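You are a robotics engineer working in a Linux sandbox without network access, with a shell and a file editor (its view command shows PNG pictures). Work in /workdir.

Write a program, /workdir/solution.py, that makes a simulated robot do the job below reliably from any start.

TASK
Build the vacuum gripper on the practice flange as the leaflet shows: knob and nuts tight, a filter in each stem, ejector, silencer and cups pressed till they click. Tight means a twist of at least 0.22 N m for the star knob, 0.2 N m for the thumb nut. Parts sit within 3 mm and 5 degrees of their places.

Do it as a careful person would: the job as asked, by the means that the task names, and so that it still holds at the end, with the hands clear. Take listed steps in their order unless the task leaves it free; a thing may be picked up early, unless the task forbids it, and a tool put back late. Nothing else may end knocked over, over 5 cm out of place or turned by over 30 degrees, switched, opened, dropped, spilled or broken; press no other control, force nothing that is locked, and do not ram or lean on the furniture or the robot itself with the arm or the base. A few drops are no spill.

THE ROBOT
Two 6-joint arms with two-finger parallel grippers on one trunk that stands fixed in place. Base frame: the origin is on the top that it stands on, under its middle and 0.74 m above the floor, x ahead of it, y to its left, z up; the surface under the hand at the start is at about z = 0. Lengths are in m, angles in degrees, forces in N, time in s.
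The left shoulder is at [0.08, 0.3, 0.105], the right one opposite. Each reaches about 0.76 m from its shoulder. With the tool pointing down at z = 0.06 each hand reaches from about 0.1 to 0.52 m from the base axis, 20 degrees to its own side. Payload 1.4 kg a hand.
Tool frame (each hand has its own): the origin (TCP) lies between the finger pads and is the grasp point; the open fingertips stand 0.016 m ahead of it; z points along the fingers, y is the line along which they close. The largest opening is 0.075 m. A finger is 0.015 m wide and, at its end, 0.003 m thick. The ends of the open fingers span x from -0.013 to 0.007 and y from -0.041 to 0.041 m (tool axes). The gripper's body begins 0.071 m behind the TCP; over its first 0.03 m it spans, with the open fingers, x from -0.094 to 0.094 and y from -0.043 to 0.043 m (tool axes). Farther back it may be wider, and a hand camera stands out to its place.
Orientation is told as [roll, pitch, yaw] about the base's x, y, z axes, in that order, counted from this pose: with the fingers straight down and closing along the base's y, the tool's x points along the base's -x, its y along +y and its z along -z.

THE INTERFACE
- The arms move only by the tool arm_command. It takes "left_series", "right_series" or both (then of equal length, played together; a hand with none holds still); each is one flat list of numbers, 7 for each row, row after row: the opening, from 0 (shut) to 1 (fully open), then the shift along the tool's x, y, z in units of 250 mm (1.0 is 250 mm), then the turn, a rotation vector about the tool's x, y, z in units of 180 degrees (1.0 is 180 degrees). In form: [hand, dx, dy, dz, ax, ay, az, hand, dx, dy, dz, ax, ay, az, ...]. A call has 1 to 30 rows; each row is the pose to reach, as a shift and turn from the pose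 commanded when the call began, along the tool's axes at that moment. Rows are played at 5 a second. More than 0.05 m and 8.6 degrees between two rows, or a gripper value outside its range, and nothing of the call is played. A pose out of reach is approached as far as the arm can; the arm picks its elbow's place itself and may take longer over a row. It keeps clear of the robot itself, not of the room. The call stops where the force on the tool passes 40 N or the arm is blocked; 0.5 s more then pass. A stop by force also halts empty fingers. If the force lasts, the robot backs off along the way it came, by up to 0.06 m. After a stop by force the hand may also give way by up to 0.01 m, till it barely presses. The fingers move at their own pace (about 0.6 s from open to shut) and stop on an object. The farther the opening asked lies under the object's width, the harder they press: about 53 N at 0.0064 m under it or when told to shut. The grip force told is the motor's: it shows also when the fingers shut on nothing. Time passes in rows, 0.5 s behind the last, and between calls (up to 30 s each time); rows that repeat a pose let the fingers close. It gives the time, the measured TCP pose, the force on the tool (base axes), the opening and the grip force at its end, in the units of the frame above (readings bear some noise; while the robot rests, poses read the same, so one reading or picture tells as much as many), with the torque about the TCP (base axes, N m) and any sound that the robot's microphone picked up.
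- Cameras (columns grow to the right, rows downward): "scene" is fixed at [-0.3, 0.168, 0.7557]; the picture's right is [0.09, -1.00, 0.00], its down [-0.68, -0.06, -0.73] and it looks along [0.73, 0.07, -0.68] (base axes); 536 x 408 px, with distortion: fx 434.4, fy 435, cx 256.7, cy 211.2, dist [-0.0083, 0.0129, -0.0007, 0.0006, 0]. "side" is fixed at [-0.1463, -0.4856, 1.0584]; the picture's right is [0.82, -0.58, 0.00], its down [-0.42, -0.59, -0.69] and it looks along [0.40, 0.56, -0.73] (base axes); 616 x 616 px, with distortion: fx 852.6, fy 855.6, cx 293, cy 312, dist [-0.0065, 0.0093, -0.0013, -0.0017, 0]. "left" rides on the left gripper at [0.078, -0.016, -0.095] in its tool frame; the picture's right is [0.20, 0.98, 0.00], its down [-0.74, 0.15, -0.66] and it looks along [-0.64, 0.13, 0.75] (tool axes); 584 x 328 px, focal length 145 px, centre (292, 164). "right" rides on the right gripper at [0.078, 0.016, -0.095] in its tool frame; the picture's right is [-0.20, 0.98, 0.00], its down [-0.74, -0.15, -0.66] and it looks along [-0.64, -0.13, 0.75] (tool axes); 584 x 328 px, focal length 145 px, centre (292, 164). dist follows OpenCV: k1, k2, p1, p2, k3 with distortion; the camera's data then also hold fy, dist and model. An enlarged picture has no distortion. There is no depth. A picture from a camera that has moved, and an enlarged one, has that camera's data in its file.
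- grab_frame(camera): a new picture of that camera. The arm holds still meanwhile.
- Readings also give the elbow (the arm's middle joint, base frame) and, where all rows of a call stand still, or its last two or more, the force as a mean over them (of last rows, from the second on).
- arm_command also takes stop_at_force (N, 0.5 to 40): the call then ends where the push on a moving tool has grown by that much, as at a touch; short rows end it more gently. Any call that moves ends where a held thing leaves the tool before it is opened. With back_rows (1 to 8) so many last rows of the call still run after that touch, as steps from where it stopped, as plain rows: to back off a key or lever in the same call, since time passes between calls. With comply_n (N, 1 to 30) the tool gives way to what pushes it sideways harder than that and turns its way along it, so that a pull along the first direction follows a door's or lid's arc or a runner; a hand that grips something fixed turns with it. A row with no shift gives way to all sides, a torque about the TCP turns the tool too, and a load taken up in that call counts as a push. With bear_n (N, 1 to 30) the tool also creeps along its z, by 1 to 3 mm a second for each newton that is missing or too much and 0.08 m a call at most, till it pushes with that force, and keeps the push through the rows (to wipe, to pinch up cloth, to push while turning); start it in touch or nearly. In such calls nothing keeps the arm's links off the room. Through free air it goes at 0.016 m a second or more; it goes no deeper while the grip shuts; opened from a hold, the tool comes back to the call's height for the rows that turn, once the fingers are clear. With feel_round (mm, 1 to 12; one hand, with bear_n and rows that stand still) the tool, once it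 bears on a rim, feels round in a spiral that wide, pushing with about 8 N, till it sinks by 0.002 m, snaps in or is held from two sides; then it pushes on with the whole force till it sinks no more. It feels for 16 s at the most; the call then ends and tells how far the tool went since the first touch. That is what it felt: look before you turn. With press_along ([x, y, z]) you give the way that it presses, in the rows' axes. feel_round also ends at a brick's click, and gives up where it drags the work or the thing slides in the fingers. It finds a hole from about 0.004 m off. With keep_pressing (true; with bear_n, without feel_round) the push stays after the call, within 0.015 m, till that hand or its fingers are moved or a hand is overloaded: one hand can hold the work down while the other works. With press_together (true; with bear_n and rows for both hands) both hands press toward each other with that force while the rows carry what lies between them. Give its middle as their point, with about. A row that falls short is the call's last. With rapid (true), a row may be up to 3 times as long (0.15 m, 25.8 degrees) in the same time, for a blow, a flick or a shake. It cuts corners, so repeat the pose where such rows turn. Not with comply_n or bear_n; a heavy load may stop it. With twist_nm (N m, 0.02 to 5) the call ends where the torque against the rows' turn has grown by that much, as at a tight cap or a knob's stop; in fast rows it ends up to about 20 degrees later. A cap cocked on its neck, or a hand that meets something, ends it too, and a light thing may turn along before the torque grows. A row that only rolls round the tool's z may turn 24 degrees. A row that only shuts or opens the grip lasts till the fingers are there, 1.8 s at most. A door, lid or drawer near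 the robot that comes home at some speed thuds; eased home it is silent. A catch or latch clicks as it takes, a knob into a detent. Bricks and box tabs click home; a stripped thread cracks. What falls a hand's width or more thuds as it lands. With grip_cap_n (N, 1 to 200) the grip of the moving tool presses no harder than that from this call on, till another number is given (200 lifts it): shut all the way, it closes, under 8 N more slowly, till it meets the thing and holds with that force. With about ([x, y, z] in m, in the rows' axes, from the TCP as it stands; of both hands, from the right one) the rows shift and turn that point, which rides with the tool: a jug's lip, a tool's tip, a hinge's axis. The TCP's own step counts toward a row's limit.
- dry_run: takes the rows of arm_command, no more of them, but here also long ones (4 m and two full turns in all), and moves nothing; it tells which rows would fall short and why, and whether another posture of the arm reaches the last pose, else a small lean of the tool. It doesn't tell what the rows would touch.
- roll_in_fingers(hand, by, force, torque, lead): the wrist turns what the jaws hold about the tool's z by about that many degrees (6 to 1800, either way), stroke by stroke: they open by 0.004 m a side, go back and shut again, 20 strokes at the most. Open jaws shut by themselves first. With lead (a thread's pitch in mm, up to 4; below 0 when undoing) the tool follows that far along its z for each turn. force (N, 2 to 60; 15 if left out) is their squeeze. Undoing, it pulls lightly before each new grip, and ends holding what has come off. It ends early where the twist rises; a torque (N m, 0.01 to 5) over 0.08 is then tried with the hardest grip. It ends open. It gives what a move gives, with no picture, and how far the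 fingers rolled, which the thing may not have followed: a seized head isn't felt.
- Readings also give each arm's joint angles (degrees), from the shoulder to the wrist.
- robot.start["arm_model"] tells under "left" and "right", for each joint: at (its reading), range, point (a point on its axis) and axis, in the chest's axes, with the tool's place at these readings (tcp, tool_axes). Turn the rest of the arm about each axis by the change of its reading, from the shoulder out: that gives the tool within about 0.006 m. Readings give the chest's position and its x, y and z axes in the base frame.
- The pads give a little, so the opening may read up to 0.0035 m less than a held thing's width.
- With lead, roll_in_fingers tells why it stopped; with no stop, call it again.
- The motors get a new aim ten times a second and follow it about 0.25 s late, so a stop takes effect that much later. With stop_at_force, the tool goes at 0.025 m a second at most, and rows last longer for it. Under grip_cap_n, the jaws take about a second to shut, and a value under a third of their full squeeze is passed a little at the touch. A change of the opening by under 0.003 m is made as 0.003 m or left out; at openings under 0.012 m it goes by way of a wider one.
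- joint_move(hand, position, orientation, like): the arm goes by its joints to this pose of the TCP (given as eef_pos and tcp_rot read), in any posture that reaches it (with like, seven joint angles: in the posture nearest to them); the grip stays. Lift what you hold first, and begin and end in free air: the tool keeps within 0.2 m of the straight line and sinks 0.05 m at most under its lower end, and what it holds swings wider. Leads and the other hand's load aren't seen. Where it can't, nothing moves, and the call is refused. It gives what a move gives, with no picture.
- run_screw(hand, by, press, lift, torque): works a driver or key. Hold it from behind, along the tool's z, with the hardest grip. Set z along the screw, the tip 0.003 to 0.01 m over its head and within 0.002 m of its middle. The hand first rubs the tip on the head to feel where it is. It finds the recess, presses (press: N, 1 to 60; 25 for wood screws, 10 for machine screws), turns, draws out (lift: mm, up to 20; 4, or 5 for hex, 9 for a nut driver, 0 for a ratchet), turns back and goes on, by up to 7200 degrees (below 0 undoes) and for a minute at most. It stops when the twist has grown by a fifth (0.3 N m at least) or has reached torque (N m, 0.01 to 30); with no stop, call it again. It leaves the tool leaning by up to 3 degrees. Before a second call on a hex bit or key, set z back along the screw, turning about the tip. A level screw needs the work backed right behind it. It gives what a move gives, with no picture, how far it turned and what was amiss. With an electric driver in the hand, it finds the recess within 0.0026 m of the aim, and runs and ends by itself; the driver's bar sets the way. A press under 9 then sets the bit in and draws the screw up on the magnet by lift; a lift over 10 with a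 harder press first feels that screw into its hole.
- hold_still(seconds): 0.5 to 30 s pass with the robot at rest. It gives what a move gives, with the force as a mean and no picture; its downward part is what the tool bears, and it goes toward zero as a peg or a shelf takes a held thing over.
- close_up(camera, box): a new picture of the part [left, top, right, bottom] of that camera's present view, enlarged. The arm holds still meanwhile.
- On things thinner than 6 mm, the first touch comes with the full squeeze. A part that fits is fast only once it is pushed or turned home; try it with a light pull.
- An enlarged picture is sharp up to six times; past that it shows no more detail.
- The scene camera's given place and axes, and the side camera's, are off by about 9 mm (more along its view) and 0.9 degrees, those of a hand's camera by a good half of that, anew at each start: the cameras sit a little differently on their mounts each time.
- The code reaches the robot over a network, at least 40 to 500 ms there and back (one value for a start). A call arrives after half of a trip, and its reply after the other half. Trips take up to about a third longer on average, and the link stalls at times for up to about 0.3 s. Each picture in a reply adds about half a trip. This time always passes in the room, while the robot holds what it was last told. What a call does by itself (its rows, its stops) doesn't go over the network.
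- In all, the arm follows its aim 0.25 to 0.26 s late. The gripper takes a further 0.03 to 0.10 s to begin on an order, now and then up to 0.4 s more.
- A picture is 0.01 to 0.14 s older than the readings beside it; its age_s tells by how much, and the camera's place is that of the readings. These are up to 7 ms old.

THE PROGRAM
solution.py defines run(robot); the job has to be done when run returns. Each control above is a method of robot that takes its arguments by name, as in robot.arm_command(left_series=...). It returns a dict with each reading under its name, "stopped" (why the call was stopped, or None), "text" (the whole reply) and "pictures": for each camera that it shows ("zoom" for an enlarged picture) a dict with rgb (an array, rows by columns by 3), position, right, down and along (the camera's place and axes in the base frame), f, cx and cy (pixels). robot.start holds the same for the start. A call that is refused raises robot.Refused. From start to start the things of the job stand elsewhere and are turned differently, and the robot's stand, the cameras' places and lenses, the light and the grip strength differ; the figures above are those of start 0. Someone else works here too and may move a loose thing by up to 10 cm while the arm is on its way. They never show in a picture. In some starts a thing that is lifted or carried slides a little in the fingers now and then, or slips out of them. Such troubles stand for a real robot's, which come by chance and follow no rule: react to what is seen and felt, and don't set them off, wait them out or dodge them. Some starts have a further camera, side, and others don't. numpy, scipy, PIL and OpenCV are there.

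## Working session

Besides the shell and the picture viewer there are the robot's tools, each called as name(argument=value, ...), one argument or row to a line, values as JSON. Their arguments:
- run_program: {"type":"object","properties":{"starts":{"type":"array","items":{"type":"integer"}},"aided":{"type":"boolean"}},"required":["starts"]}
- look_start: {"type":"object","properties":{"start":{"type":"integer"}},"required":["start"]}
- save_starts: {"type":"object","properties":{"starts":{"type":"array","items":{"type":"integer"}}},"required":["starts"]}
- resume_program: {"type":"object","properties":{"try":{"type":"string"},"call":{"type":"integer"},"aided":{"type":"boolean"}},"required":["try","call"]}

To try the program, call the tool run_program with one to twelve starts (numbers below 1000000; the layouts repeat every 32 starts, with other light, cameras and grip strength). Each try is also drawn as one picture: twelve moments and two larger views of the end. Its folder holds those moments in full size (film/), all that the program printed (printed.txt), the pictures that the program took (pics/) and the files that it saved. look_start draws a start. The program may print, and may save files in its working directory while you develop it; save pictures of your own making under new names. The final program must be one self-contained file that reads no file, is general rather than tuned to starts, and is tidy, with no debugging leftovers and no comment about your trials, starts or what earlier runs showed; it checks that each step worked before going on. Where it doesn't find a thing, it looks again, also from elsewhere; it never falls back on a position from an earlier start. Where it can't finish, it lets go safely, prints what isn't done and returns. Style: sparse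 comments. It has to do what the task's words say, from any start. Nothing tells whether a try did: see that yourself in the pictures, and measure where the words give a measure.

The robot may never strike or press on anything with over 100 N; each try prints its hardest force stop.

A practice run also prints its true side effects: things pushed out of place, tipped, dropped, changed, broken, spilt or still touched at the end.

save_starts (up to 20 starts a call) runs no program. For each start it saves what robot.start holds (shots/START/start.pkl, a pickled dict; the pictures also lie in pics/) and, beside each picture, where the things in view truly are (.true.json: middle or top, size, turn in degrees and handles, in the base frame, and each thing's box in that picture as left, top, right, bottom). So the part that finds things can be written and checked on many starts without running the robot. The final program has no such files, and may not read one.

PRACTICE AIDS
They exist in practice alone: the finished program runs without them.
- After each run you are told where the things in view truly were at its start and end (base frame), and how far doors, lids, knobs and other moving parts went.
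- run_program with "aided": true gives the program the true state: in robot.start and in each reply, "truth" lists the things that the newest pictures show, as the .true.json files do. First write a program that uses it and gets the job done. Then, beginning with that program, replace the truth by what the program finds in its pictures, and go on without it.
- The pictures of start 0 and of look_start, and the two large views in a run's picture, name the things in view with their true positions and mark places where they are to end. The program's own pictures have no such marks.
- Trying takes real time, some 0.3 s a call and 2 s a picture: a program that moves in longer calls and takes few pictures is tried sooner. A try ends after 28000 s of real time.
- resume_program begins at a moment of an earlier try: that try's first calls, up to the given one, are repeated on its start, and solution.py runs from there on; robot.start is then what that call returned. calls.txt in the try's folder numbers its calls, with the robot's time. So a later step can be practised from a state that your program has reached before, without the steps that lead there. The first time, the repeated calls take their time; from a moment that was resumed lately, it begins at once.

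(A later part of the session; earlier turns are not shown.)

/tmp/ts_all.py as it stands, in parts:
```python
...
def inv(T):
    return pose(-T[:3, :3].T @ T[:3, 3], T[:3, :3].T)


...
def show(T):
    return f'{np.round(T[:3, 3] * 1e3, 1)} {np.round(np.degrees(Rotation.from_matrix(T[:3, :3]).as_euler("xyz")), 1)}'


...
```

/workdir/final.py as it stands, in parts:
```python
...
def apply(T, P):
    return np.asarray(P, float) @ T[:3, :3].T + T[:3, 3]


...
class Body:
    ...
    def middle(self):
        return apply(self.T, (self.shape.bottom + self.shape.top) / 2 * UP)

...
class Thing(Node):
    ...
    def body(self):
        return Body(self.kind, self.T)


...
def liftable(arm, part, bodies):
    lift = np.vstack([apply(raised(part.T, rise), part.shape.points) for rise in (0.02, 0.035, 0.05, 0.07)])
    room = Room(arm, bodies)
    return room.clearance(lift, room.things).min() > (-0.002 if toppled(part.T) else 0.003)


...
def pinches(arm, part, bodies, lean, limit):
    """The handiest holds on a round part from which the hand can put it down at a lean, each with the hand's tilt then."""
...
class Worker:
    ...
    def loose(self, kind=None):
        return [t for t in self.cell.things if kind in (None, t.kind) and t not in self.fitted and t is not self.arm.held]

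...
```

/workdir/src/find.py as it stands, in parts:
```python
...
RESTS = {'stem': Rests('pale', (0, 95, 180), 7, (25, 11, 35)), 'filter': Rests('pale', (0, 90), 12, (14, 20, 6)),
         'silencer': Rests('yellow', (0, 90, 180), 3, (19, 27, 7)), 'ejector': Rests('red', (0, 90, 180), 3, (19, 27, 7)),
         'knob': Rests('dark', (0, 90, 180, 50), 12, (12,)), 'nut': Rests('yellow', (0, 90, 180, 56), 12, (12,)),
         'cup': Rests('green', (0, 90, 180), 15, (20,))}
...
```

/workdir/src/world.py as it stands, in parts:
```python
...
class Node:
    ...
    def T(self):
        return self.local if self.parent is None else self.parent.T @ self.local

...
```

```bash
cd /workdir && cat src/skills.py
```

```text
# ---------------------------------------------------------------- handling one part

STATIONS = [(0, -0.03), (0.2, 0.03), (-0.25, -0.05), (0.16, -0.15), (-0.27, 0.12), (0.36, -0.08), (0, -0.2), (0.4, 0.08),
            (-0.42, 0), (0.36, -0.25), (-0.25, -0.2), (0, 0.12)]
PECKS = np.array([(0, 0)] * 3 + [(1.1, 0), (-1.1, 0), (0, 1.1), (0, -1.1), (1.5, 1.5), (-1.5, -1.5), (1.5, -1.5), (-1.5, 1.5)]) * MM
SEEN, UNSEEN = 0.45, 0.3
LEANING = spread(1.2, 0.7, 11)


def in_hand(along, across, swing):
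    """Spread of a held part: it may sit off along and across the pads (mm) and swing between them (degrees)."""
    return np.diag([along * MM, across * MM, along * MM, *np.radians([0.5, swing, 0.5])])


class Worker:
    """One arm that finds, takes and fits parts."""

    def __init__(self, cell, arm):
        self.cell, self.arm = cell, arm
        self.fitted, self.leaflet_fit, self.begun = cell.all('flange'), 0.0, False
        self.home = self.taken_at = None
        self.pockets = [(kind, pose(np.array(at) * MM)) for kind, at in POCKETS]

    def bodies(self, *but):
        return [t.body() for t in self.cell.things if t not in but and t is not self.arm.held]

    def loose(self, kind=None):
        return [t for t in self.cell.things if kind in (None, t.kind) and t not in self.fitted and t is not self.arm.held]

    def go(self, T, width=None):
        if width is not None:
            self.arm.grip = width / OPENING
        self.arm.play(Room(self.arm, self.bodies()).route(self.arm.joints(T)))

    def look(self, part, margin=0.025, camera=None, play=None, things=None):
        """The part's support in a close-up, or None if too little of it shows."""
        suspect = part
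        if play is None and part.parent in self.loose('tray'):
            suspect, play = part.parent, spread(4, 0, 0, 2)
        elif play is None and part is self.arm.held:
            play = in_hand(3, 1 if part.kind == 'cup' else 0.3, 5)
        elif play is None:
            play = spread(5, 0.3, 0.2, 4 * (part.kind in OBLONG or toppled(part.T)))
        at, radius = apply(part.T, part.shape.top * UP / 2), part.shape.radius if camera else min(part.shape.radius, 0.05)
        view = self.cell.snap(camera or self.arm.camera, at, radius + margin)
        if part is self.arm.held and not camera:
            self.follow_slide(view, part)
        return self.cell.match(view, suspect, play, things).get(part)

    def follow_slide(self, view, part):
        """A held part that doesn't show in its place is sought lower down, as far as the fingers could still hold it."""
        belief, tool, before = self.cell.belief, self.arm.T, (part.local, self.cell.belief.P.copy())
        if self.cell.fit(view, [part], wide=False).support[0] > 0.55:
            return
        down, found = -tool[2, :3] * [1, 0, 1], []
        belief.loosen(part, np.column_stack([in_hand(1, 0.3, 1.5), np.r_[0.0025 * down, 0, 0, 0]]))
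        for drop in np.arange(0, min(part.shape.top - PARTS[part.kind].floor, 0.021), 0.005):
            part.local = pose(drop * down) @ before[0]
            fit = self.cell.fit(view, [part])
            found.append((fit.support[0] * min(1, fit.count[0] / 40) - 5 * drop, drop, inv(tool) @ fit.bodies[0].T))
        note('   slid', np.array([f[0] for f in found]))
        support, _, part.local = max(found)
        if support < 0.6:
            part.local, belief.P = before

    def look_again(self, part, camera=None):
        """Looks for a part alone, which may have shifted or come to lean in its pocket."""
        return self.look(part, 0.04, camera, LEANING if part.parent else None, [part])

    def overlook(self, p, height=0.14):
        """Takes the hand's camera to where it sees a point."""
        arm, room = self.arm, Room(self.arm, self.bodies())
        ahead = rz(arm.bearing(p))[:, 0]
        for back, tilt in itertools.product((0.02, 0.06, -0.04, 0.1, 0.15, 0.2, 0.25, 0.3), np.radians([5, 20, 35, -10])):
            T = pose(p * [1, 1, 0] - back * ahead + height * UP, tool_axes(arm.bearing(p), tilt))
            if room.strain(T, OPENING, limit=0.2) < 0.2:
                return self.go(T, OPENING)
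        raise Trouble('a place cannot be overlooked')

    def lacking(self):
        return [kind for kind, count in COUNTS.items() if len(self.cell.all(kind)) < count]

    def forget(self, thing):
        if thing.kind == 'tray':
            self.pockets = [(t.kind, t.local) for t in self.cell.things if t.parent is thing]
        self.cell.forget(thing)

    def scan(self, camera, around):
        """Looks over a camera's whole view, drops what has gone and takes in what is new."""
        cell = self.cell
        view = cell.snap(camera)
        seen = cell.match(view)
        if self.leaflet_fit < 0.6:
            fit, T = find_leaflet(cell, view)
            note('leaflet', camera.name, '%.2f' % fit, show(T))
            trust = fit * (1 if camera in cell.fixed else 0.5)
            if fit > 0.33 and trust > self.leaflet_fit:
                self.leaflet_fit, cell.leaflets = trust, [T]
        for thing in self.loose():
            if thing in cell.things and seen.get(thing, 1) < SEEN and view.free(view.project(thing.p)):
                support = self.look_again(thing, camera)
                if support is not None and support < UNSEEN and not thing.parent:
                    note('gone', thing.kind, show(thing.T))
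                    self.forget(thing)
        leads = []
        for kind in self.lacking():
            view.T = camera.T
            if kind in RESTS and self.begun:
                leads += self.leads(view, kind, around) if cell.all('tray') else []
            elif kind in STOCK:
                for T in candidates(cell, view, kind, COUNTS[kind] + 2):
                    thing = kind in self.lacking() and confirm(cell, camera, kind, T)
                    if thing: note('found', kind, camera.name, show(thing.T))
                    for rider, local in self.pockets if thing and kind == 'tray' else ():
                        cell.add(rider, local.copy(), thing, spread(0.4, 0.2, 0.2))
        for lead in leads:
            self.follow(lead)

    def leads(self, view, kind, around):
        """Bodies that a camera takes for parts of a kind that have gone astray. Pale ones show only from near."""
        if RESTS[kind].colour == 'pale':
            view = self.cell.snap(view.camera, around, 0.11)
            self.cell.match(view)
        fits = (identify(self.cell, view.camera, kind, p) for p in stray_patches(self.cell, view, kind))
        return [fit.bodies[0] for fit in itertools.islice(filter(None, fits), COUNTS[kind] - len(self.cell.all(kind)))]

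    def follow(self, lead):
        """Looks down on a lead from near, and takes the part in as it shows from there."""
        if lead.kind in self.lacking():
            with contextlib.suppress(Trouble):
                self.overlook(lead.middle(), lead.middle()[2] + 0.08)
            self.cell.look(self.arm.camera)
            fit = identify(self.cell, self.arm.camera, lead.kind, lead.middle(), 5 if RESTS[lead.kind].colour == 'pale' else -10)
            if fit and all(np.linalg.norm(t.body().middle() - fit.bodies[0].middle()) > 0.01 for t in self.cell.all(lead.kind)):
                admit(self.cell, fit)
                note('found stray', lead.kind, show(self.cell.things[-1].T))

    def search(self, near=None):
        """Looks for what is lacking, from one place after another."""
        places = [apply(self.fitted[0].T, [x, y, 0]) for x, y in STATIONS]
        if near is not None:
            places = sorted(places + [near * [1, 1, 0]], key=lambda p: math.hypot(*(p - near)[:2]))
        for p in places:
            if not self.lacking():
                return
            try:
                self.overlook(p)
            except Trouble:
                continue
            for camera in [self.arm.camera] + self.cell.fixed:
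                if self.lacking() or len(self.cell.leaflets) > 1:
                    self.scan(camera, p)

    def lose(self, part):
        place, tray = part.p, part.parent if part.parent in self.loose('tray') else None
        self.forget(tray if tray and (self.look(tray, camera=self.arm.camera) or 0) < SEEN else part)
        self.search(place)
        raise Trouble(f'the {part.kind} was not where it had been')

    def take(self, part, hold):
        """Comes down on a part and shuts the fingers on it."""
        arm, sizes, before = self.arm, PARTS[part.kind], part.T @ hold
        self.go(raised(before, HOVER), sizes.opening)
        if (self.look(part, 0.055) or 0) < SEEN and part not in self.fitted and (self.look_again(part) or 0) < UNSEEN:
            self.lose(part)
        if (np.linalg.norm(gap(before, part.T @ hold).reshape(2, 3), axis=1) > (0.012, 0.15)).any():
            raise Trouble(f'the {part.kind} has shifted')
        arm.line(raised(part.T @ hold, 0.027))
        arm.settle(raised(part.T @ hold, 0.025), 0.003, 1)
        self.look(part)
        arm.line(part.T @ hold)
        arm.settle(part.T @ hold, 0.0015)
        note('take', part.kind, gap(arm.T, part.T @ hold)[:3] * 1e3, arm.force)
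        arm.set_width(0, grip_cap_n=15 if part.kind == 'cup' else 200)
        if not 0.75 * sizes.width < arm.width < sizes.width + 0.008:
            raise Trouble(f'the fingers missed the {part.kind}')
        self.home = Seat(part.kind, part.local, part.parent, sizes.entry if part.parent else 0.0)
        self.home.grip, self.taken_at = Grip(0, hold), arm.T
        local = inv(arm.T) @ part.T
        square = rot(np.cross(local[:3, :3] @ hold[:3, 1], [0, 1, 0]))
        self.cell.belief.attach(part, arm.tool, pose(local[:3, 3] * [1, 0, 1], square @ local[:3, :3]), in_hand(1.2, 0.3, 1.5))
        arm.held = part
        note('took', part.kind, arm.width, show(part.local))

    def lift(self, part):
        arm = self.arm
        arm.line(pose(0.015 * (UP if toppled(part.T) else part.T[:3, 2])) @ arm.T, 0.005)
        arm.rise(HOVER - 0.015)
        if self.home.parent in self.loose('tray'):
            self.cell.belief.loosen(self.home.parent, spread(0.3, 0, 0, 0.1))
        self.look(part)
        note('lifted', show(part.local), arm.force)

    def insert(self, part, seat):
        """Lowers the held part into its seat, lined up by eye; where it meets a rim, it tries again a little aside."""
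        arm, entry = self.arm, seat.entry
        rest = PARTS[part.kind].rest if seat.final else 0.0

        def over(height, aside=(0, 0)):
            T = seat.T @ pose(R=rz(seat.grip.turn)) @ inv(part.local)
            return pose(rz(math.atan2(T[1, 1], T[0, 1]) - math.pi / 2) @ [*aside, height]) @ T

        def depth():
            note('  at', show(inv(seat.T) @ part.T), arm.force)
            return part.p[2] - seat.p[2]

        self.go(arm.drawn_in(over(entry + APPROACH), 0.012))
        self.look(part, 0.06)
        for attempt, aside in enumerate(PECKS):
            if entry:
                arm.line(over(entry + 0.007, aside))
                arm.settle(over(entry + 0.005, aside), 0.001, 1)
                for camera in self.cell.fixed if attempt == 1 or part.kind in OBLONG else ():
                    self.look(part, camera=camera)
                for _ in range(2):
                    self.look(part)
                    if arm.off(over(entry + 0.005, aside)) < 0.0007:
                        break
                    arm.settle(over(entry + 0.005, aside), 0.0007)
                note('  over', depth())
                arm.line(over(entry - 0.010, aside), 0.0025)
                if depth() > entry - 0.004:
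                    continue
            arm.line(over(rest - 0.005, aside), 0.003)
            if depth() < rest + 0.0025 or not entry:
                return arm.line(raised(arm.T, -0.002))
        arm.line(over(entry + 0.02))
        raise Trouble(f'the {part.kind} does not go in')

    def put_back(self, part):
        """Returns the held part to where it was taken: by eye, or else as the hand stood then."""
        try:
            self.arm.rise(0.03)
            self.insert(part, self.home)
        except Trouble:
            self.go(raised(self.taken_at, HOVER))
            self.arm.settle(raised(self.taken_at, self.home.entry + 0.01), 0.001)
            self.arm.line(self.taken_at, 0.004)

    def leave(self, seat):
        """From here on the held part counts as standing in the seat."""
        part, self.arm.held = self.arm.held, None
        oblong = part.kind in OBLONG
        if seat.parent:
            local = seat.local @ pose(R=rz(seat.grip.turn))
            height = np.clip(part.p[2] - seat.p[2], 0, PARTS[part.kind].rest if seat.final else 0)
            self.cell.belief.attach(part, seat.parent, raised(local, height), spread(0.4, 2, 1, 1.2 * oblong))
        else:
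            R = seat.T[:3, :3] if toppled(seat.T) else rz(yaw_of(part.T))
            self.cell.belief.attach(part, None, pose([*part.p[:2], seat.p[2]], R), spread(3, 0.3, 0.2, 2 * oblong))

    def let_go(self, kind):
        self.arm.set_width(PARTS[kind].opening)
        self.arm.rise(0.035)

    def screw(self, seat):
        """Runs the gripped part down its thread, stroke by stroke, and tightens it."""
        arm, part, grip = self.arm, seat.part, seat.grip
        (pitch, tight), opening = THREADS[part.kind], PARTS[part.kind].opening
        hold = inv(part.local)
        self.leave(seat)

        def at(angle, push=0.0):
            return arm.joints(raised(seat.T @ pose(R=rz(grip.turn - angle)) @ hold, part.local[2, 3] - seat.local[2, 3] - push))

        def arc(a, b, push=0.0):
            return [at(angle, push) for angle in (*np.linspace(a, b, 2 + int(abs(b - a) / 0.13))[1:], b)]

        def turned():
            y = (seat.T @ pose(R=rz(grip.turn)) @ hold)[:3, 1]
            return (math.atan2(y[1], y[0]) - math.atan2(arm.T[1, 1], arm.T[0, 1]) + 1) % (2 * math.pi) - 1

        snug = False
        for stroke in range(round(9 * 2 * math.pi / grip.stroke) + 4):
            angle, twists = 0.0, []
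            if not snug:
                snug = arm.play(arc(0, grip.stroke, 0.001), twist_nm=0.25) or arm.twist(seat.p) > 0.25
                angle = turned()
            while snug and angle < grip.stroke - (0.07 if twists else min(1.0, grip.stroke / 2)):
                angle += 0.07
                arm.play([at(angle)] * 2)
                twists.append(arm.twist(seat.p))
                if np.mean(([0] + twists)[-2:]) > tight or len(twists) >= 10 and np.mean(twists[-6:]) > 0.73 * tight:
                    note('tight', np.array(twists))
                    return arm.play([at(turned())])
                snug = len(twists) < 6 or np.mean(twists[-4:]) > 0.12
            note('stroke', stroke, '%.0f' % math.degrees(angle), snug, '%.2f' % arm.twist(seat.p), np.array(twists), arm.force, arm.width, show(part.local))
            part.local[2, 3] = max(seat.local[2, 3], part.local[2, 3] - pitch * angle / (2 * math.pi))
            self.cell.belief.loosen(part, spread(0, 0.3))
            if twists:
                arm.play([at(turned())])
            arm.set_width(opening)
            hold = grip.hold
            arm.play(arc(angle, 0)[1::2] + [at(0)] * 2, rapid=True)
            if stroke % 5 < 2:
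                self.look(part, play=spread(0.3, 3, 1))
                arm.play([at(0)] * 2)
            arm.set_width(0)
            if arm.width < 0.75 * PARTS[part.kind].width:
                raise Trouble(f'the fingers missed the {part.kind}')
        raise Trouble(f'the {part.kind} does not get tight')

    def press(self, seat):
        """Presses the gripped part home; if it slides in the fingers instead, their tips press on its top."""
        arm, part, cell = self.arm, seat.part, self.cell
        self.leave(seat)
        arm.set_width(0, grip_cap_n=200)
        arm.press(seat.p)
        if not cell.clicked():
            self.let_go(part.kind)
            self.look(part, play=spread(0.5, 3, 2))
            hold = seat.grip.hold
            tips = pose(part.p + (part.shape.top - PARTS[part.kind].floor) * UP, rz(yaw_of(part.T))) @ hold
            arm.set_width(0.026 if part.kind == 'cup' else 0.004)
            arm.settle(raised(tips, 0.006), 0.001)
            arm.line(raised(tips, -0.006 if part.kind == 'cup' else -0.002), 0.002)
            arm.press(seat.p)
            arm.rise(0.012)
        if not cell.clicked():
            raise Trouble(f'the {part.kind} does not click')

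    def drag(self, keeper, way):
        """Hooks a keeper that lies too far to be gripped and draws it nearer."""
        arm = self.arm

        def hook(height):
            return hook_pose(arm, hook_point(arm, keeper) + height * UP, *way.angles)

        for _ in range(3):
            self.go(nudged(hook(0.05), np.r_[-0.03 * rz(arm.bearing(keeper.p))[:, 0], 0, 0, 0]), 0.03)
            if (self.look(keeper, 0.07) or 0) < UNSEEN and (self.look(keeper, 0.03) or 0) < UNSEEN:
                self.lose(keeper)
            before, way = way.angles, plan_drag(arm, keeper, self.bodies(keeper), way.play / 2, way.angles[2])
            if not way:
                raise Trouble('the keeper cannot be hooked')
            if np.abs(np.subtract(before, way.angles)).max() < 0.2:
                break
        arm.set_width(0)
        arm.line(hook(0.022))
        arm.settle(hook(0.02), 0.001, 1)
        self.look(keeper, 0.04)
        arm.settle(hook(0.015), 0.001)
        arm.line(hook(0), 0.004)
        dip, shift = 0.0, (hook_point(arm, keeper) - way.tips[0]) * [1, 1, 0]
        for tip in way.tips[1:]:
            arm.line(nudged(eased(arm, way.tips[0], tip, *way.angles), np.r_[shift - dip * UP, 0, 0, 0]), 0.007)
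            dip = np.clip(dip + 0.6 * (apply(arm.T, HOOK)[2] - tip[2]), 0, 0.006)
            note('  drawn', tip * 1e3, apply(arm.T, HOOK) * 1e3, arm.force)
        arm.line(nudged(arm.T, np.r_[-0.012 * arm.T[:3, 2] + 0.004 * UP, 0, 0, 0]), 0.004)
        arm.rise(0.04)
        self.cell.forget(keeper)
        self.search(way.end[:3, 3])

    def tug(self, keeper, angles):
        """Pinches a keeper's corner and draws it along its rest, to where it can be hooked."""
        arm = self.arm

        def corner(back, height=0.0):
            return raised(corner_pose(arm, keeper, angles, back), height)

        self.go(corner(0.06, 0.04), TUG_OPENING)
        if (self.look(keeper, 0.07) or 0) < UNSEEN and (self.look(keeper, 0.03) or 0) < UNSEEN:
            self.lose(keeper)
        arm.line(corner(0.035, 0.021))
        arm.settle(corner(0.035, 0.017), 0.001)
        self.look(keeper, 0.04)
        angles = plan_tug(arm, keeper, self.bodies(keeper))
        if not angles:
            raise Trouble('the keeper cannot be pinched')
        arm.line(corner(0.02, 0.002), 0.005)
        self.look(keeper, 0.04)
        note('  tug', np.degrees(angles), show(keeper.T), gap(arm.T, corner(0))[:3] * 1e3)
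        arm.line(corner(0), 0.004)
        note('  tug', gap(arm.T, corner(0))[:3] * 1e3)
        arm.set_width(0, grip_cap_n=8)
        note('  pinched', arm.width, arm.force)
        with contextlib.suppress(Trouble):
            arm.line(corner(TUG), 0.004)
        note('  tugged', arm.width, arm.force)
        arm.set_width(TUG_OPENING)
        arm.line(corner(TUG + 0.025, 0.004), 0.006)
        arm.rise(0.04)
        self.cell.forget(keeper)
        self.search(keeper.p)
```

```bash
cd /workdir && cat src/arm.py; cat ts.py; cat src/dbg.py src/r.py src/d.py
```

```text
# ---------------------------------------------------------------- the arms and the cameras

OPENING = 0.075
SHAKE = np.radians([0.8, 0.8, -1.0, 1.0, 0.5, 0.5])
FRICTION = np.radians([0.2, 0.35, 0.35, 0.35, 0.2, 0.2])
STIFFNESS = np.array([80, 80, 80, 10, 10, 10.0])
MOST_BIAS = math.radians(1.3)
PRESSES = (19, 21.5, 24, 26.5, 29, 31)
FADE = [1.1, -1.0, 0.9, -0.8, 0.7, -0.6, 0.5, -0.35, 0.2, 0, 0]
LEAFLET = pose([0, 0, 0.139], rx(math.radians(60)))
WALL = pose([0, 0.51, 0])


def shares(hand, a, b, pace):
    """Shares of the way between two joint vectors that keep each row within the robot's limits."""
    n = 8 if np.abs(a - b).max() > 0.1 else 1
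    probes = [forward(hand, a + (b - a) * k / n) for k in range(n + 1)]
    steps = np.array([gap(A, B) for A, B in zip(probes, probes[1:])])
    rows = max(np.linalg.norm(steps[:, :3], axis=1).max() / 0.04, np.linalg.norm(steps[:, 3:], axis=1).max() / 0.135)
    n = max(1, math.ceil(n * rows / pace))
    return np.arange(1, n + 1) / n


class Arm:
    def __init__(self, cell, hand):
        self.cell, self.hand, self.grip, self.held, self.parked, self.refused = cell, hand, 1.0, None, False, []
        belief, start = cell.belief, cell.robot.start
        self.tool = Tool(hand, *self.reading(start))
        belief.add(self.tool, self.tool.first_spread())
        self.camera = belief.add(Camera(hand, start['pictures'][hand], self.tool), spread(3.5, 3.5, 0.5, 0.5))
        self.fingers = [belief.add(Thing(kind, np.eye(4), self.tool), spread(0.1)) for kind in ('finger+', 'finger-')]
        self.take(start)
        self.bias = np.zeros(6)
        self.resume()

    def reading(self, reply):
        h = self.hand
        read, told = pose(reply[h + '_eef_pos'], rpy_to_R(reply[h + '_tcp_rot'])), joints_of(h, reply[h + '_joint angles'])
        q = inverse(h, read)
        return read, q if q is not None and np.abs(q - told).max() < 0.01 else told

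    def take(self, reply):
        h = self.hand
        self.cell.belief.moved(self.tool, *self.reading(reply))
        self.width = reply[h + '_gripper_width']
        self.force, self.torque = np.array(reply[h + '_wrist_force']), np.array(reply[h + '_wrist_torque'])
        for finger, sign in zip(self.fingers, (1, -1)):
            finger.local[1, 3] = sign * self.width / 2

    def resume(self):
        """The robot has taken its measured pose for the commanded one."""
        self.command, self.aim = self.tool.read, self.tool.q - self.bias

    @property
    def T(self):
        return self.tool.T

    def bearing(self, p):
        return math.atan2(p[1] - foot(self.hand)[1], p[0] - foot(self.hand)[0])

    def away(self, p):
        return math.hypot(*(p - foot(self.hand))[:2])

    def balls(self):
        return np.vstack([*link_balls(self.hand, self.tool.q), placed(self.T, body_balls(self.hand))])

    def twist(self, p):
        """Torque on the tool about the upright through a point."""
        return float((self.torque + np.cross(self.tool.p - p, self.force))[2])

    def joints(self, T):
        q = self.tool.joints_for(T)
        if q is None or (q < LOW).any() or (q > HIGH).any():
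            raise Trouble('a pose lies out of reach')
        return q

    def play(self, path, width=None, **options):
        """Commands a row for each joint vector, more where they lie far apart. True if a twist ended it."""
        if width is not None:
            self.grip = min(1.0, width / OPENING)
        rows, pace = [], 2 if options.get('rapid') else 1
        for a, b in zip([self.aim, *path], path):
            rows += [a + (b - a) * s for s in shares(self.hand, a + self.bias, b + self.bias, pace)]
        for k in range(0, len(rows), 30):
            series = []
            for q in rows[k:k + 30]:
                D = inv(self.command) @ forward(self.hand, q + self.bias)
                series += [self.grip, *(D[:3, 3] / 0.25), *(rotvec(D[:3, :3]) / math.pi)]
            reply = self.cell.call('arm_command', **{self.hand + '_series': [round(float(v), 6) for v in series]}, **options)
            self.command, self.aim = forward(self.hand, q + self.bias), q
            stopped = reply['stopped'] or reply.get(self.hand + ' hand out of reach, approached as far as the arm can')
            if stopped:
                if 'measured one' not in stopped:
                    self.take_stand(reply)
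                if 'would meet' in stopped:
                    self.refused.append(q)
                self.resume()
                if 'twist_nm' in options and 'torque' in stopped:
                    return True
                raise Trouble(f'the arm stopped ({stopped})')
        if self.held and self.width < 0.6 * PARTS[self.held.kind].width:
            raise Trouble(f'the {self.held.kind} left the fingers')
        return False

    def take_stand(self, reply):
        """Makes the measured pose the commanded one, after a call that left the two apart."""
        h = self.hand
        with contextlib.suppress(Trouble):
            self.cell.call('joint_move', hand=h, position=reply[h + '_eef_pos'], orientation=reply[h + '_tcp_rot'],
                           like=reply[h + '_joint angles'])

    def straight(self, T, step):
        start = self.tool.model(self.aim)
        d = gap(start, T)
        n = max(1, math.ceil(max(np.linalg.norm(d[:3]) / step, np.linalg.norm(d[3:]) / 0.1)))
        return [self.joints(between(start, T, k / n)) for k in range(1, n + 1)]

    def line(self, T, step=0.012):
        """A straight move, each joint led by as much as its friction holds it back."""
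        path = self.straight(T, step)
        lead = FRICTION * np.tanh((path[-1] - self.tool.q) / FRICTION)
        self.play([q + lead for q in path + path[-1:]])

    def off(self, T):
        return np.linalg.norm(gap(self.T, T)[:3] * [1, 1, 0.4])

    def settle(self, T, within, tries=2):
        """Goes to a near pose with a fading shake, which leaves the joints in the middle of their friction."""
        for _ in range(tries):
            if self.off(T) < within:
                return
            *path, q = self.straight(T, 0.012)
            self.play(path + [q + a * SHAKE for a in FADE])
            miss = np.clip(self.bias + 0.7 * (q - self.tool.q), -MOST_BIAS, MOST_BIAS) - self.bias
            self.bias, self.aim = self.bias + miss, self.aim - miss

    def set_width(self, width, **options):
        self.play([self.aim], width, **options)

    def drawn_in(self, T, most):
        """The pose, drawn back as far as the arm's reach demands."""
        for drawn in np.arange(0, most, 0.005):
            U = pose(-drawn * rz(self.bearing(T[:3, 3]))[:, 0]) @ T
            with contextlib.suppress(Trouble):
                self.joints(U)
                return U
        raise Trouble('a pose lies out of reach')

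    def rise(self, height):
        try:
            goal = self.drawn_in(raised(self.T, height), 0.1)
        except Trouble:
            self.play([self.aim - [0, height / 0.35, 0, 0, 0, 0]])
        else:
            self.line(goal)

    def give(self, q, at):
        """How far the joints' springs yield for each newton that pushes up at a point."""
        points, axes, _ = chain(self.hand, q)
        return -turns(axes, at - points)[2] / STIFFNESS

    def can_press(self, T, at):
        """Whether the command for the hardest push from a pose stays near it, and clear of the arm itself."""
        q = self.tool.joints_for(T)
        if q is None:
            return False
        far = q + PRESSES[-1] * self.give(q, at)
        clear = apart(placed(forward(self.hand, far), body_balls(self.hand)), link_balls(self.hand, far)[0]) > 0.022
        return clear and abs(far - q)[3:5].max() < 0.35 and (far > LOW).all() and (far < HIGH).all()

    def press(self, at):
        """Pushes down at a point with growing force, through the joints' springs, till a click."""
        rest, before = self.tool.q - self.bias, 0
        give = self.give(rest, at)
        for force in PRESSES:
            self.play([rest + f * give for f in (*np.arange(before + 4, force, 4), force, force)])
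            before = force
            note('press', force, self.force, self.width, self.cell.heard)
            if self.cell.clicked():
                break
        self.play([rest + f * give for f in (0.6 * before, 0.3 * before, 0)])


class Cell:
    """The robot, and what it believes about itself and the things around it."""

    def __init__(self, robot):
        self.robot, self.belief, self.things, self.heard = robot, Belief(), [], []
        self.leaflets = [pose([x, 0.26, 0]) for x in (-0.06, 0.09)]
        pictures = robot.start['pictures']
        self.arms = [Arm(self, hand) for hand in SIDE]
        self.fixed = [self.belief.add(Camera(name, pictures[name]), spread(6, 6, 0.6, 0.6))
                      for name in ('side', 'scene') if name in pictures]

    def call(self, name, **arguments):
        try:
            reply = getattr(self.robot, name)(**arguments)
        except self.robot.Refused as refusal:
            raise Trouble(f'{name} was refused ({refusal})') from None
        if 'left_eef_pos' in reply:
            for arm in self.arms:
                arm.take(reply)
        if reply.get('heard'):
            self.heard.append(str(reply['heard']))
        return reply

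    def clicked(self):
        return any('snap' in sound or 'click' in sound for sound in self.heard)

    def add(self, kind, local, parent, doubt):
        self.things.append(self.belief.add(Thing(kind, local, parent), doubt))
        return self.things[-1]

    def forget(self, thing):
        for rider in [t for t in self.things if t.parent is thing]:
            self.forget(rider)
        self.things.remove(thing)
        self.belief.remove(thing)

    def all(self, kind):
        return [t for t in self.things if t.kind == kind]

    def furniture(self):
        """The arms' plinths, the wall behind the flange, and the leaflet wherever it may stand."""
        bodies = [Body('plinth', pose(foot(hand) * [1, 1, 0])) for hand in SIDE]
        for flange in self.all('flange'):
            bodies += [Body('wall', flange.T @ WALL)] + [Body('leaflet', flange.T @ T @ LEAFLET) for T in self.leaflets]
        return bodies

    def hands(self, but=()):
        return [b for arm in self.arms for b in [f.body() for f in arm.fingers if f not in but] + [Body('palm', arm.T)]]

    def view(self, camera, picture):
        view = View(picture, camera.lens.white)
        if camera.parent:
            self.belief.moved(camera.parent, camera.reading(view), camera.parent.q)
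        view.camera, view.T = camera, camera.T
        spheres = [MAST] + [link_balls(a.hand, a.tool.q)[0] if a.camera is camera else a.balls() for a in self.arms]
        view.blocked = view.outlines(rims(np.vstack(spheres), camera.p, 0.008))
        return view

    def snap(self, camera, at=None, radius=0.05):
        if at is None:
            return self.view(camera, self.call('grab_frame', camera=camera.name)['pictures'][camera.name])
        box = camera.box(at + radius * np.vstack([np.eye(3), -np.eye(3)]), 6)
        return self.view(camera, self.call('close_up', camera=camera.name, box=box)['pictures']['zoom'])

    def in_view(self, view, scale=0.0):
        """The things in the picture that show with at least so many pixels to the millimetre."""
        def shows(thing):
            C = apply(inv(view.T) @ thing.T, thing.shape.points)
            return ((C[:, 2] > 0.03) & view.free(view.pixels(C)) & (view.f[0] * MM > scale * np.linalg.norm(C, axis=1))).any()
        return [t for t in self.things if shows(t)]

    def fit(self, view, things, wide=True):
        others = [t.body() for t in self.in_view(view) if t not in things]
        return self.belief.fit(view, things, others + self.hands(things), wide)

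    def match(self, view, suspect=None, play=None, things=None):
        """Takes in what the view shows, and gives the support of each thing that should show; none has any in an unsound fit.
        A suspect thing may have shifted by the given play."""
        things = things or self.in_view(view, 0.3)
        if not things:
            return {}
        fit = self.fit(view, things)
        k = things.index(suspect) if suspect in things else None
        if k is not None and fit.count[k] >= 12 and fit.support[k] < 0.8:
            before = self.belief.P.copy()
            self.belief.loosen(suspect, play)
            other = self.fit(view, things)
            note('   loosened', suspect.kind, '%.2f -> %.2f' % (fit.support[k], other.support[k]))
            if other.sound() and other.support[k] > max(0.55, fit.support[k] + 0.15):
                fit = other
            else:
                self.belief.P = before
        draw(fit, things)
        if fit.sound():
            self.belief.accept(fit)
            view.T = view.camera.T
        return {t: s * fit.sound() for t, s, n in zip(things, fit.support, fit.count) if n >= 12}

    def look(self, camera, at=None, radius=0.05, **options):
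        return self.match(self.snap(camera, at, radius), **options)
"""Offline test of the stray finder on logged drops: ts.py run [checkpoints]"""
import sys, os, re, pickle, time, types, cv2, numpy as np
src=''.join(open(f'/workdir/src/{n}.py').read() for n in 'kin shapes vision world room arm find plan skills job dbg'.split())
m=types.ModuleType('solution'); sys.modules['solution']=m; g=m.__dict__; open('/tmp/ts_all.py','w').write(src); exec(compile(src,'/tmp/ts_all.py','exec'),g)
run=sys.argv[1]; d=f'/workdir/runs/{run}'; L={n:(nm,a,r) for n,nm,a,r in pickle.load(open(d+'/log.pkl','rb'))}
os.makedirs('/tmp/ts',exist_ok=True); os.chdir('/tmp/ts'); g['SPY']=types.SimpleNamespace(n=0,clock=0); g['NOTES']=sys.stdout; g['KEEP']=False
def pic(n): p=list(L[n][2]['pictures'].values())[0]; return dict(p,rgb=cv2.imdecode(p['rgb'],1))
globals().update({k:g[k] for k in g if not k.startswith('__') and k not in('run','main','m')})
ims=[]
for mm in re.finditer(r'\[(\d+) \d+\] DROPPED (\w+)',open(d+'/notes.txt').read()):
    n,kind=int(mm[1]),mm[2]
    if len(sys.argv)>2 and str(n) not in sys.argv[2:] and kind not in sys.argv[2:]: continue
    b=g['restore'](run,n); cell=b.cell; cams={c.name:c for c in [b.arm.camera]+cell.fixed}
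    print('=====',n,kind,[(np.round(np.array(t['centre'])*1e3).tolist(),t.get('tilt')) for t in L[n+1][2]['truth'] if t['name'].endswith(kind)])
    views=[cell.view(cams[L[k][1]['camera']],pic(k)) for k in range(n+1,n+5) if L[k][0]!='arm_command']
    for v in views: cell.match(v); v.T=v.camera.T
    for v in views[1:]:
        print('      --',v.camera.name)
        for q in stray_patches(cell,v,kind):
            if True:
                cell.snap=lambda *a:v; f=identify(cell,v.camera,kind,q)
                if f is None or f.support[0]<0.6 or f.count[0]<45: continue
                q=f.bodies[0].middle()
                im=v.rgb[:,:,::-1].copy(); uv=f.samples()[0]
                for u,ok in zip(uv,getattr(f,'found',[0]*len(uv))): cv2.circle(im,tuple(int(x) for x in u*16),10,(0,255,255) if ok else (255,0,255),-1,cv2.LINE_AA,4)
                c=np.clip(v.project(q),0,[v.w,v.h]).astype(int); im=np.pad(im,((100,100),(100,100),(0,0)))[c[1]:c[1]+200,c[0]:c[0]+200].copy()
                cv2.putText(im,f'{n} {kind[:4]} {v.camera.name} {f.support[0]:.2f}/{f.count[0]}',(2,12),0,0.4,(0,0,255),1); cv2.putText(im,'%.0f %.0f %.0f L%.0f'%(*q*1e3,np.degrees(lean_of(f.bodies[0].T))),(2,195),0,0.45,(255,0,0),1); ims.append(im)
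while len(ims)%8: ims.append(0*ims[0])
if ims: cv2.imwrite('/workdir/v/m.png',np.vstack([np.hstack(ims[i:i+8]) for i in range(0,len(ims),8)]))


import pickle, sys, types, os, time, traceback
np.set_printoptions(precision=2, suppress=True, linewidth=250)
LOG, NOTES, KEEP = [], None, True


def note(*a):
    print(f'[{SPY.n} {SPY.clock:.0f}]', *a, file=NOTES, flush=True)


class Spy:
    def __init__(self, robot):
        self.robot, self.n, self.start, self.Refused, self.truth, self.clock = robot, 0, robot.start, robot.Refused, {}, 0
        self.text = open('texts.txt', 'w')

    def __getattr__(self, name):
        def call(**a):
            r = getattr(self.robot, name)(**a)
            self.n += 1
            self.clock = r.get('clock', self.clock)
            if KEEP:
                slim = {k: v for k, v in r.items() if k != 'pictures'}
                slim['pictures'] = {c: dict(p, rgb=cv2.imencode('.png', p['rgb'])[1]) for c, p in (r.get('pictures') or {}).items()}
                LOG.append((self.n, name, a, slim))
            if r.get('truth'): self.truth = r['truth']
            lines = [l for l in r['text'].split('\n') if not l.startswith(('left_', 'right_', 'chest', 'clock', 'truth', 'left joints', 'right joints'))]
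            print(self.n, r.get('clock'), name, {k: v for k, v in a.items() if 'series' not in k}, r['stopped'], ' | '.join(lines)[:600], file=self.text, flush=True)
            if r.get('heard') or r['stopped']: note('HEARD' if r.get('heard') else 'STOP', r.get('heard'), r['stopped'])
            return r
        return call


class Dump(pickle.Pickler):
    def persistent_id(self, o):
        if isinstance(o, Spy): return ('spy', '')
        if isinstance(o, Shape): return ('shape', [k for k, v in SHAPES.items() if v is o][0])
        if isinstance(o, type) and globals().get(o.__name__) is o: return ('class', o.__name__)


class Load(pickle.Unpickler):
    def persistent_load(self, p):
        return SPY if p[0] == 'spy' else SHAPES[p[1]] if p[0] == 'shape' else globals()[p[1]]


def checkpoint(builder, seat):
    if seat.done: return
    for c in builder.cell.belief.nodes:
        if isinstance(c, Camera): c.lens.rgb = c.lens.image = c.lens.blocked = None; c.lens.slopes = {}
    if KEEP:
        with open(f'ck_{SPY.n}.pkl', 'wb') as f: Dump(f).dump(builder)
    note('=====', seat.kind, builder.seats.index(seat), 'real %.0f' % (time.time() - T0), 'cpu %.0f' % time.process_time())


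def restore(run, n):
    SPY.n = n
    return Load(open(f'/workdir/runs/{run}/ck_{n}.pkl', 'rb')).load()


def draw(fit, things):
    name = ' '.join(f'{t.kind[:4]}{int(s * 100)}/{n}' for t, s, n in zip(things, fit.support, fit.count) if n >= 12)
    note('   look', fit.view.camera.name, name, 'x2 %.0f' % (fit.x @ fit.x), '' if fit.sound() else 'UNSOUND')
    if not KEEP: return
    os.makedirs('fits', exist_ok=True)
    im = cv2.resize(fit.view.rgb[:, :, ::-1].copy(), None, fx=1.5, fy=1.5, interpolation=cv2.INTER_CUBIC)
    uv = fit.samples()[0]
    found = getattr(fit, 'found', [])
    for u, f in zip(uv, found if len(found) == len(uv) else np.zeros(len(uv), bool)):
        cv2.circle(im, tuple(int(x) for x in np.round(((u + 0.5) * 1.5 - 0.5) * 16)), 10, (0, 255, 255) if f else (255, 0, 255), -1, cv2.LINE_AA, 4)
    cv2.putText(im, f'{SPY.n} {name}', (4, 16), 0, 0.5, (0, 0, 255), 1)
    k = 0
    while os.path.exists(f'fits/{SPY.n:04d}_{k}.jpg'): k += 1
    cv2.imwrite(f'fits/{SPY.n:04d}_{k}.jpg', im)


def show(T):
    return f'{np.round(T[:3, 3] * 1e3, 1)} {np.round(np.degrees(Rotation.from_matrix(T[:3, :3]).as_euler("xyz")), 1)}'


main = run


def run(robot):
    global SPY, NOTES, T0
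    NOTES, SPY, T0 = open('notes.txt', 'w'), Spy(robot), time.time()
    try:
        main(SPY)
    except Exception:
        print(traceback.format_exc()[-1500:])
    finally:
        pickle.dump(LOG, open('log.pkl', 'wb'))
        print('calls', SPY.n, 'real', round(time.time() - T0), 'cpu', round(time.process_time()))


def main(robot):
    import json
    run_, n = open('/workdir/resume.txt').read().split()
    b = restore(run_, int(n)); b.cell.robot = robot
    for a in b.cell.arms:
        if not hasattr(a, 'parked'): a.parked = a is not b.arm
    if not hasattr(b, 'main'): b.main, b.helper = b.arm, next(a for a in b.cell.arms if a is not b.arm)
    try:
        b.build(); print('built')
    except Trouble as t:
        print('giving up', t)
    b.withdraw()


def main(robot):
    global STATIONS
    cell = Cell(robot); b = Builder(cell, find_flange(cell)); b.prepare(); arm = b.arm
    STATIONS = STATIONS[:4]
    key = int(abs(robot.start['left_eef_pos'][0]) * 1e4)
    rng = np.random.default_rng(key)
    kinds = DROPS[key % len(DROPS):] + DROPS[:key % len(DROPS)]
    for kind in kinds[:NDROPS]:
        seat = b.open_seat(kind)
        checkpoint(b, seat)
        grips = [(plan(arm, t.T, seat, b.bodies(t), b.bodies(t), 0.8), t) for t in b.loose(kind)]
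        grips = [g for g in grips if g[0].cost < math.inf]
        if not grips: continue
        grip, part = min(grips, key=lambda g: g[0].cost)
        p = part.p
        try:
            b.take(part, grip.hold); b.lift(part)
            turn = rng.uniform(0.3, 0.6); side = rz(arm.bearing(p) + rng.uniform(-1, 1))[:, 1]
            with contextlib.suppress(Trouble):
                arm.line(nudged(arm.T, np.r_[rng.uniform(-0.02, 0.02, 2), 0.015, -turn * side], part.p))
        except Trouble as t:
            note('TROUBLE', t)
            if not arm.held: continue
        arm.held = None
        b.forget(part)
        note('DROPPED', kind, p)
        result, n0 = 'failed', SPY.n
        try:
            arm.set_width(0.06); arm.play([arm.aim] * 4); arm.rise(0.03)
            checkpoint(b, seat)
            b.search(arm.tool.p)
        except Trouble as t:
            note('TROUBLE', t)
        found = [round(math.degrees(lean_of(t.T))) for t in cell.things[-1:] if t.kind == kind and not b.lacking()]
        turns = 0
        for _ in range(6):
            if SPY.n > n0 + 200: result = 'too long'; break
            try:
                if b.lacking(): b.search()
                down = [t for t in b.loose() if toppled(t.T)]
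                if not down:
                    result = 'lacking ' + str(b.lacking()) if b.lacking() else 'upright'
                    break
                checkpoint(b, seat)
                if not b.turn_up(down[0], b.open_seat(down[0].kind)):
                    result = 'no plan'; break
                turns += 1
            except Trouble as t:
                note('TROUBLE', t); print('  ', t)
                with contextlib.suppress(Trouble): b.recover(seat)
        print(kind, 'found lean', found, 'steps', turns, result, 'call', SPY.n); note('RESULT', kind, result)
        if result != 'upright': break
    b.withdraw()


DROPS, NDROPS = ['stem', 'silencer', 'cup', 'nut', 'filter', 'ejector', 'knob'], 7
```

```bash
cd /workdir && cat > /tmp/a.py <<'E'
import sys
sys.argv=['ts.py','065_start189','none']; exec(open('/workdir/ts.py').read())
b=g['restore']('065_start189',360)
arm=b.arm
part=b.loose('stem')[0]; print(show(part.T), part.body().middle(), [ (t.kind,np.round(t.p*1e3)) for t in b.cell.things])
fr=b.fitted[0]
print('in flange frame',show(inv(fr.T)@part.T), apply(inv(fr.T),part.body().middle()))
for but in ([], [b.fitted[-1]]):
    bodies=b.bodies(part,*but)
    print('liftable',liftable(arm,part.body(),bodies))
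    for a in b.cell.arms:
      for lean in (0,RESTS['stem'].leans[1]):
        print(a.hand,lean,[(round(math.degrees(l)),show(part.T@h)) for l,h in pinches(a,part.body(),bodies,lean,0.9)])
print(RESTS)
E
python3 /tmp/a.py; cat src/find.py | sed -n 95,234p
```

```text
[410.9 126.4  14.8] [180.   85.2 -90.5] [0.41 0.14 0.01] [('flange', array([451., 259.,  -0.])), ('frame', array([452., 259.,  42.])), ('cup', array([239., 472.,  -0.])), ('tray', array([361., -18.,   0.])), ('stem', array([425., 162.,  58.])), ('stem', array([549., 284.,  59.])), ('filter', array([422.,  61.,   4.])), ('filter', array([384.,  31.,   4.])), ('filter', array([346.,   1.,   4.])), ('filter', array([308., -28.,   4.])), ('silencer', array([270., -57.,  14.])), ('ejector', array([301., -97.,  14.])), ('cup', array([200.,  18.,  -0.])), ('cup', array([147., 123.,   0.])), ('cup', array([325., 113.,   0.])), ('knob', array([451., 259.,  58.])), ('nut', array([221., 150.,  -0.])), ('nut', array([111.,  49.,   0.])), ('keeper', array([329., 391.,   0.])), ('keeper', array([368., 558.,   0.])), ('stem', array([478., 355.,  58.])), ('stem', array([411., 126.,  15.]))]
in flange frame [122.2  65.9  14.6] [-178.3   85.3   46.5] [0.11 0.06 0.01]
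liftable False
left 0 []
left 95 []
right 0 []
right 95 []
liftable False
left 0 []
left 95 []
right 0 []
right 95 []
{'stem': Rests(colour='pale', leans=(0, 95, 180), slack=7, waists=(25, 11, 35)), 'filter': Rests(colour='pale', leans=(0, 90), slack=12, waists=(14, 20, 6)), 'silencer': Rests(colour='yellow', leans=(0, 90, 180), slack=3, waists=(19, 27, 7)), 'ejector': Rests(colour='red', leans=(0, 90, 180), slack=3, waists=(19, 27, 7)), 'knob': Rests(colour='dark', leans=(0, 90, 180, 50), slack=12, waists=(12,)), 'nut': Rests(colour='yellow', leans=(0, 90, 180, 56), slack=12, waists=(12,)), 'cup': Rests(colour='green', leans=(0, 90, 180), slack=15, waists=(20,))}
        taken = [P[k]]
    return found


def right_way(cell, view, kind, T):
    """Of a pose and its half turn: the flange faces the robot, and frame and tray have a red end."""
    def merit(T):
        if kind == 'flange':
            return T[:2, 1] @ T[:2, 3]
        patch = np.mgrid[-12:13:3, -12:13:3, 0:1][..., 0].T * MM + np.array(RED_AT[kind]) * MM
        return sample(view, red, apply(T, patch)).mean() + 0.05 * T[:3, 0] @ cell.all('flange')[0].T[:3, 0]
    red = colour_map(view, 'red')
    return max(T, T @ pose(R=rz(math.pi)), key=merit) if kind == 'flange' or kind in RED_AT else T


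def confirm(cell, camera, kind, T):
    """Takes a thing in, if a close-up shows its edges."""
    view = cell.snap(camera, T[:3, 3], SHAPES[kind].radius + 0.025)
    T = right_way(cell, view, kind, T)
    if kind == 'keeper':
        thing = cell.add(kind, raised(T, REST_TOP * MM / 2), None, spread(4, 6, 2, 5))
    else:
        thing = cell.add(kind, T, None, spread(4, 0.2, 0.1, 5 * (kind in OBLONG)))
    cell.belief.sighted(thing, camera, kind in OBLONG)
    fit = cell.fit(view, [thing])
    draw(fit, [thing])
    twice = any(np.linalg.norm(t.p - fit.bodies[0].T[:3, 3]) < 0.02 for t in cell.all(kind)[:-1])
    if twice or fit.support[0] < 0.6 or fit.count[0] < (150 if kind == 'flange' else 80 if kind in OBLONG else 50):
        cell.forget(thing)
        return None
    cell.belief.accept(fit)
    return thing


def find_leaflet(cell, view):
    """How well the leaflet's print fits the view, and its pose in the flange's frame: first by its colours, then by its rules."""
    free = ~(view.blocked | view.outlines([p for hand in cell.hands() for p in hand.pieces()]))
    level = view.image.mean(2)
    maps = {colour: (colour_map(view, colour) + 1) / 2 for colour in PRINT}
    maps['rule'] = np.clip((cv2.morphologyEx(level, cv2.MORPH_CLOSE, np.ones((5, 5))) - level) / 0.06, 0, 1) * (level > 0.5)
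    maps = {name: cv2.GaussianBlur(image * free, (0, 0), 1) for name, image in maps.items()}

    def best(marks, middle, xs, ys, yaws):
        shifts, found = middle[:3, 3] + np.array(list(itertools.product(xs, ys, [0])))[:, None] * MM, []
        for yaw in yaw_of(middle) + np.radians(yaws):
            placed = {name: apply(pose(R=rz(yaw)) @ LEAFLET, np.pad(points, ((0, 0), (0, 1))) * MM) for name, points in marks.items()}
            score = np.hstack([sample(view, maps[name], apply(cell.all('flange')[0].T, shifts + P)) for name, P in placed.items()]).mean(1)
            found.append((score.max(), yaw, pose(shifts[score.argmax(), 0], rz(yaw))))
        return max(found)[::2]

    fit, rough = best(PRINT, pose([0, 0.27, 0]), range(-120, 140, 4), range(-70, 70, 4), range(-8, 9))
    return fit, best(dict(PRINT, rule=RULES), rough, range(-20, 21, 2), range(-20, 21, 2), np.arange(-6, 6, 0.5))[1]


# Round kinds, which may topple: their colour, the leans (degrees) at which they come to rest, the lean from which they
# safely drop into such a pose, and the heights (mm) at which they can be pinched.
Rests = collections.namedtuple('Rests', 'colour leans slack waists')
RESTS = {'stem': Rests('pale', (0, 95, 180), 7, (25, 11, 35)), 'filter': Rests('pale', (0, 90), 12, (14, 20, 6)),
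         'silencer': Rests('yellow', (0, 90, 180), 3, (19, 27, 7)), 'ejector': Rests('red', (0, 90, 180), 3, (19, 27, 7)),
         'knob': Rests('dark', (0, 90, 180, 50), 12, (12,)), 'nut': Rests('yellow', (0, 90, 180, 56), 12, (12,)),
         'cup': Rests('green', (0, 90, 180), 15, (20,))}


def resting(kind, R, p, floor):
    """The pose of a part that rests, turned by R, on a floor with its middle over p."""
    body = Body(kind, pose(R=R))
    return pose([*(p - body.middle())[:2], floor - body.floor()], R)


def stray_patches(cell, view, kind, most=4):
    """Points at which the view shows a patch of a kind's colour that no known thing explains."""
    colour, shape, pitch = RESTS[kind].colour, SHAPES[kind], 0.002
    solids = [(apply(t.T, s.outline[0]), isinstance(s, Slab) and s.cue != colour) for t in cell.things for s in t.shape.solids]
    known = [points for points, floor in solids if not floor] + [apply(t.T, mark[1]) for t in cell.things for mark in t.shape.marks]
    known += [p for b in cell.hands() + cell.furniture() if b.kind != 'wall' for p in b.pieces()]
    x, y = np.meshgrid(np.arange(-0.05, 1.05, pitch), np.arange(-0.85, 0.85, pitch))
    P = np.dstack([x, y, np.full_like(x, 0.015)])
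    plates = [points for points, floor in solids if floor]
    signs, covered, floors = (sample(view, cv2.GaussianBlur(np.float32(image), (0, 0), 1), P) for image in (
        (colour_map(view, colour) + 1) / 2, view.outlines(known) | view.blocked, view.outlines(plates)))
    signs *= (1 - grown(covered, 1)) * (1 - (colour == 'pale') * grown(floors, 1) * grown(1 - floors, 1))
    signs *= view.T[2, 3] > 0.35 * np.linalg.norm(P - view.T[:3, 3], axis=2)
    size = math.sqrt(shape.radius * (shape.top - shape.bottom) / 2) / pitch
    score = (cv2.GaussianBlur(signs, (0, 0), 0.6 * size) - cv2.GaussianBlur(signs, (0, 0), 2 * size)) * on_bench(cell.all('flange')[0], P)
    found = []
    while len(found) < most and score.max() > 0.08:
        k = np.unravel_index(score.argmax(), score.shape)
        found.append(P[k])
        note('   patch', kind, P[k] * 1e3, '%.2f' % score[k])
        score[np.hypot(x - x[k], y - y[k]) < 2.5 * size * pitch] = 0
    return found


def resting_poses(cell, view, kind, p):
    """The poses in which a part that shows at a point may rest on the table or on a plate, or stand in a hole."""
    uv = view.project(p)
    plates = [(t, s, round(t.p[2] + s.z1, 3)) for t in cell.things for s in t.shape.solids if isinstance(s, Slab)]
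    for lean, floor in itertools.product(np.radians(RESTS[kind].leans), {0} | {top for *_, top in plates}):
        middle = view.on_level(uv, floor + Body(kind, resting(kind, ry(lean), p, 0)).middle()[2])
        top, under = max([(0, '')] + [(top, t.kind) for t, s, top in plates if s.inside(apply(inv(t.T), middle))])
        if top == floor:
            for yaw in np.radians(np.arange(0, 360, 30)) if 0 < lean < 3 else [0]:
                yield resting(kind, rz(yaw) @ ry(lean), middle, floor)
            if under in ('tray', 'frame') and not lean and kind not in STOCK:
                for R in [np.eye(3)] + [rz(yaw) @ ry(0.35) for yaw in np.radians(np.arange(0, 360, 60)) if kind == 'filter']:
                    yield resting(kind, R, middle, floor - 0.01)


def resting_spread(body, xy, z, pitch, yaw):
    """Spread of a round part that turns about its middle, but not about its own axis; from mm and degrees."""
    if abs(body.T[2, 2]) > 0.99:
        return spread(xy, 0.4)
    axes = np.radians([pitch * unit(np.cross(UP, body.T[:3, 2])), yaw * UP])
    return np.hstack([spread(xy, z)[:, :3], turns(axes, body.T[:3, 3] - body.middle())])


def identify(cell, camera, kind, p, least=8):
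    """Takes a close-up, and fits the pose that best explains what shows near a point; None if none does."""
    view = cell.snap(camera, p, 0.045)
    others = [t.body() for t in cell.in_view(view)] + cell.hands()

    def ranked(poses, doubt, bar):
        fits = [Fit(view, [body], resting_spread(body, *doubt), others) for body in (Body(kind, T) for T in poses)]
        return sorted(((fit.count[0] * (fit.support[0] - bar), k, fit) for k, fit in enumerate(fits) if fit.count[0] > 30), reverse=True)

    rough = [fit.bodies[0] for *_, fit in ranked(resting_poses(cell, view, kind, p), (10, 2, 6, 10), 0.3)[:3]]
    if not rough:
        return None
    propped = [entry for entry in ranked([body.T for body in rough], (4, 2, 6, 10), 0.68) if entry[2].bodies[0].floor() > -0.002]
    flat = ranked(resting_poses(cell, view, kind, rough[0].middle()), (4, 0.4, 1, 10), 0.6)
    for merit, _, fit in propped[:1] + flat[:2]: note('     guess', '%.2f/%d %.0f' % (fit.support[0], fit.count[0], merit), fit.bodies[0].middle() * 1e3, 'lean %.0f yaw %.0f' % (math.degrees(lean_of(fit.bodies[0].T)), math.degrees(math.atan2(*fit.bodies[0].T[1::-1, 2]))))
    return max(propped + flat + [(least, 0, None)], key=lambda entry: entry[0])[2]


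def admit(cell, fit):
    """Takes in the part that a close-up was identified as."""
    body = fit.bodies[0]
    thing = cell.add(body.kind, body.T, None, resting_spread(body, 2, 0.7, 1, 4))
    cell.belief.sighted(thing, fit.view.camera, toppled(body.T))
    cell.match(fit.view, things=[thing])
```

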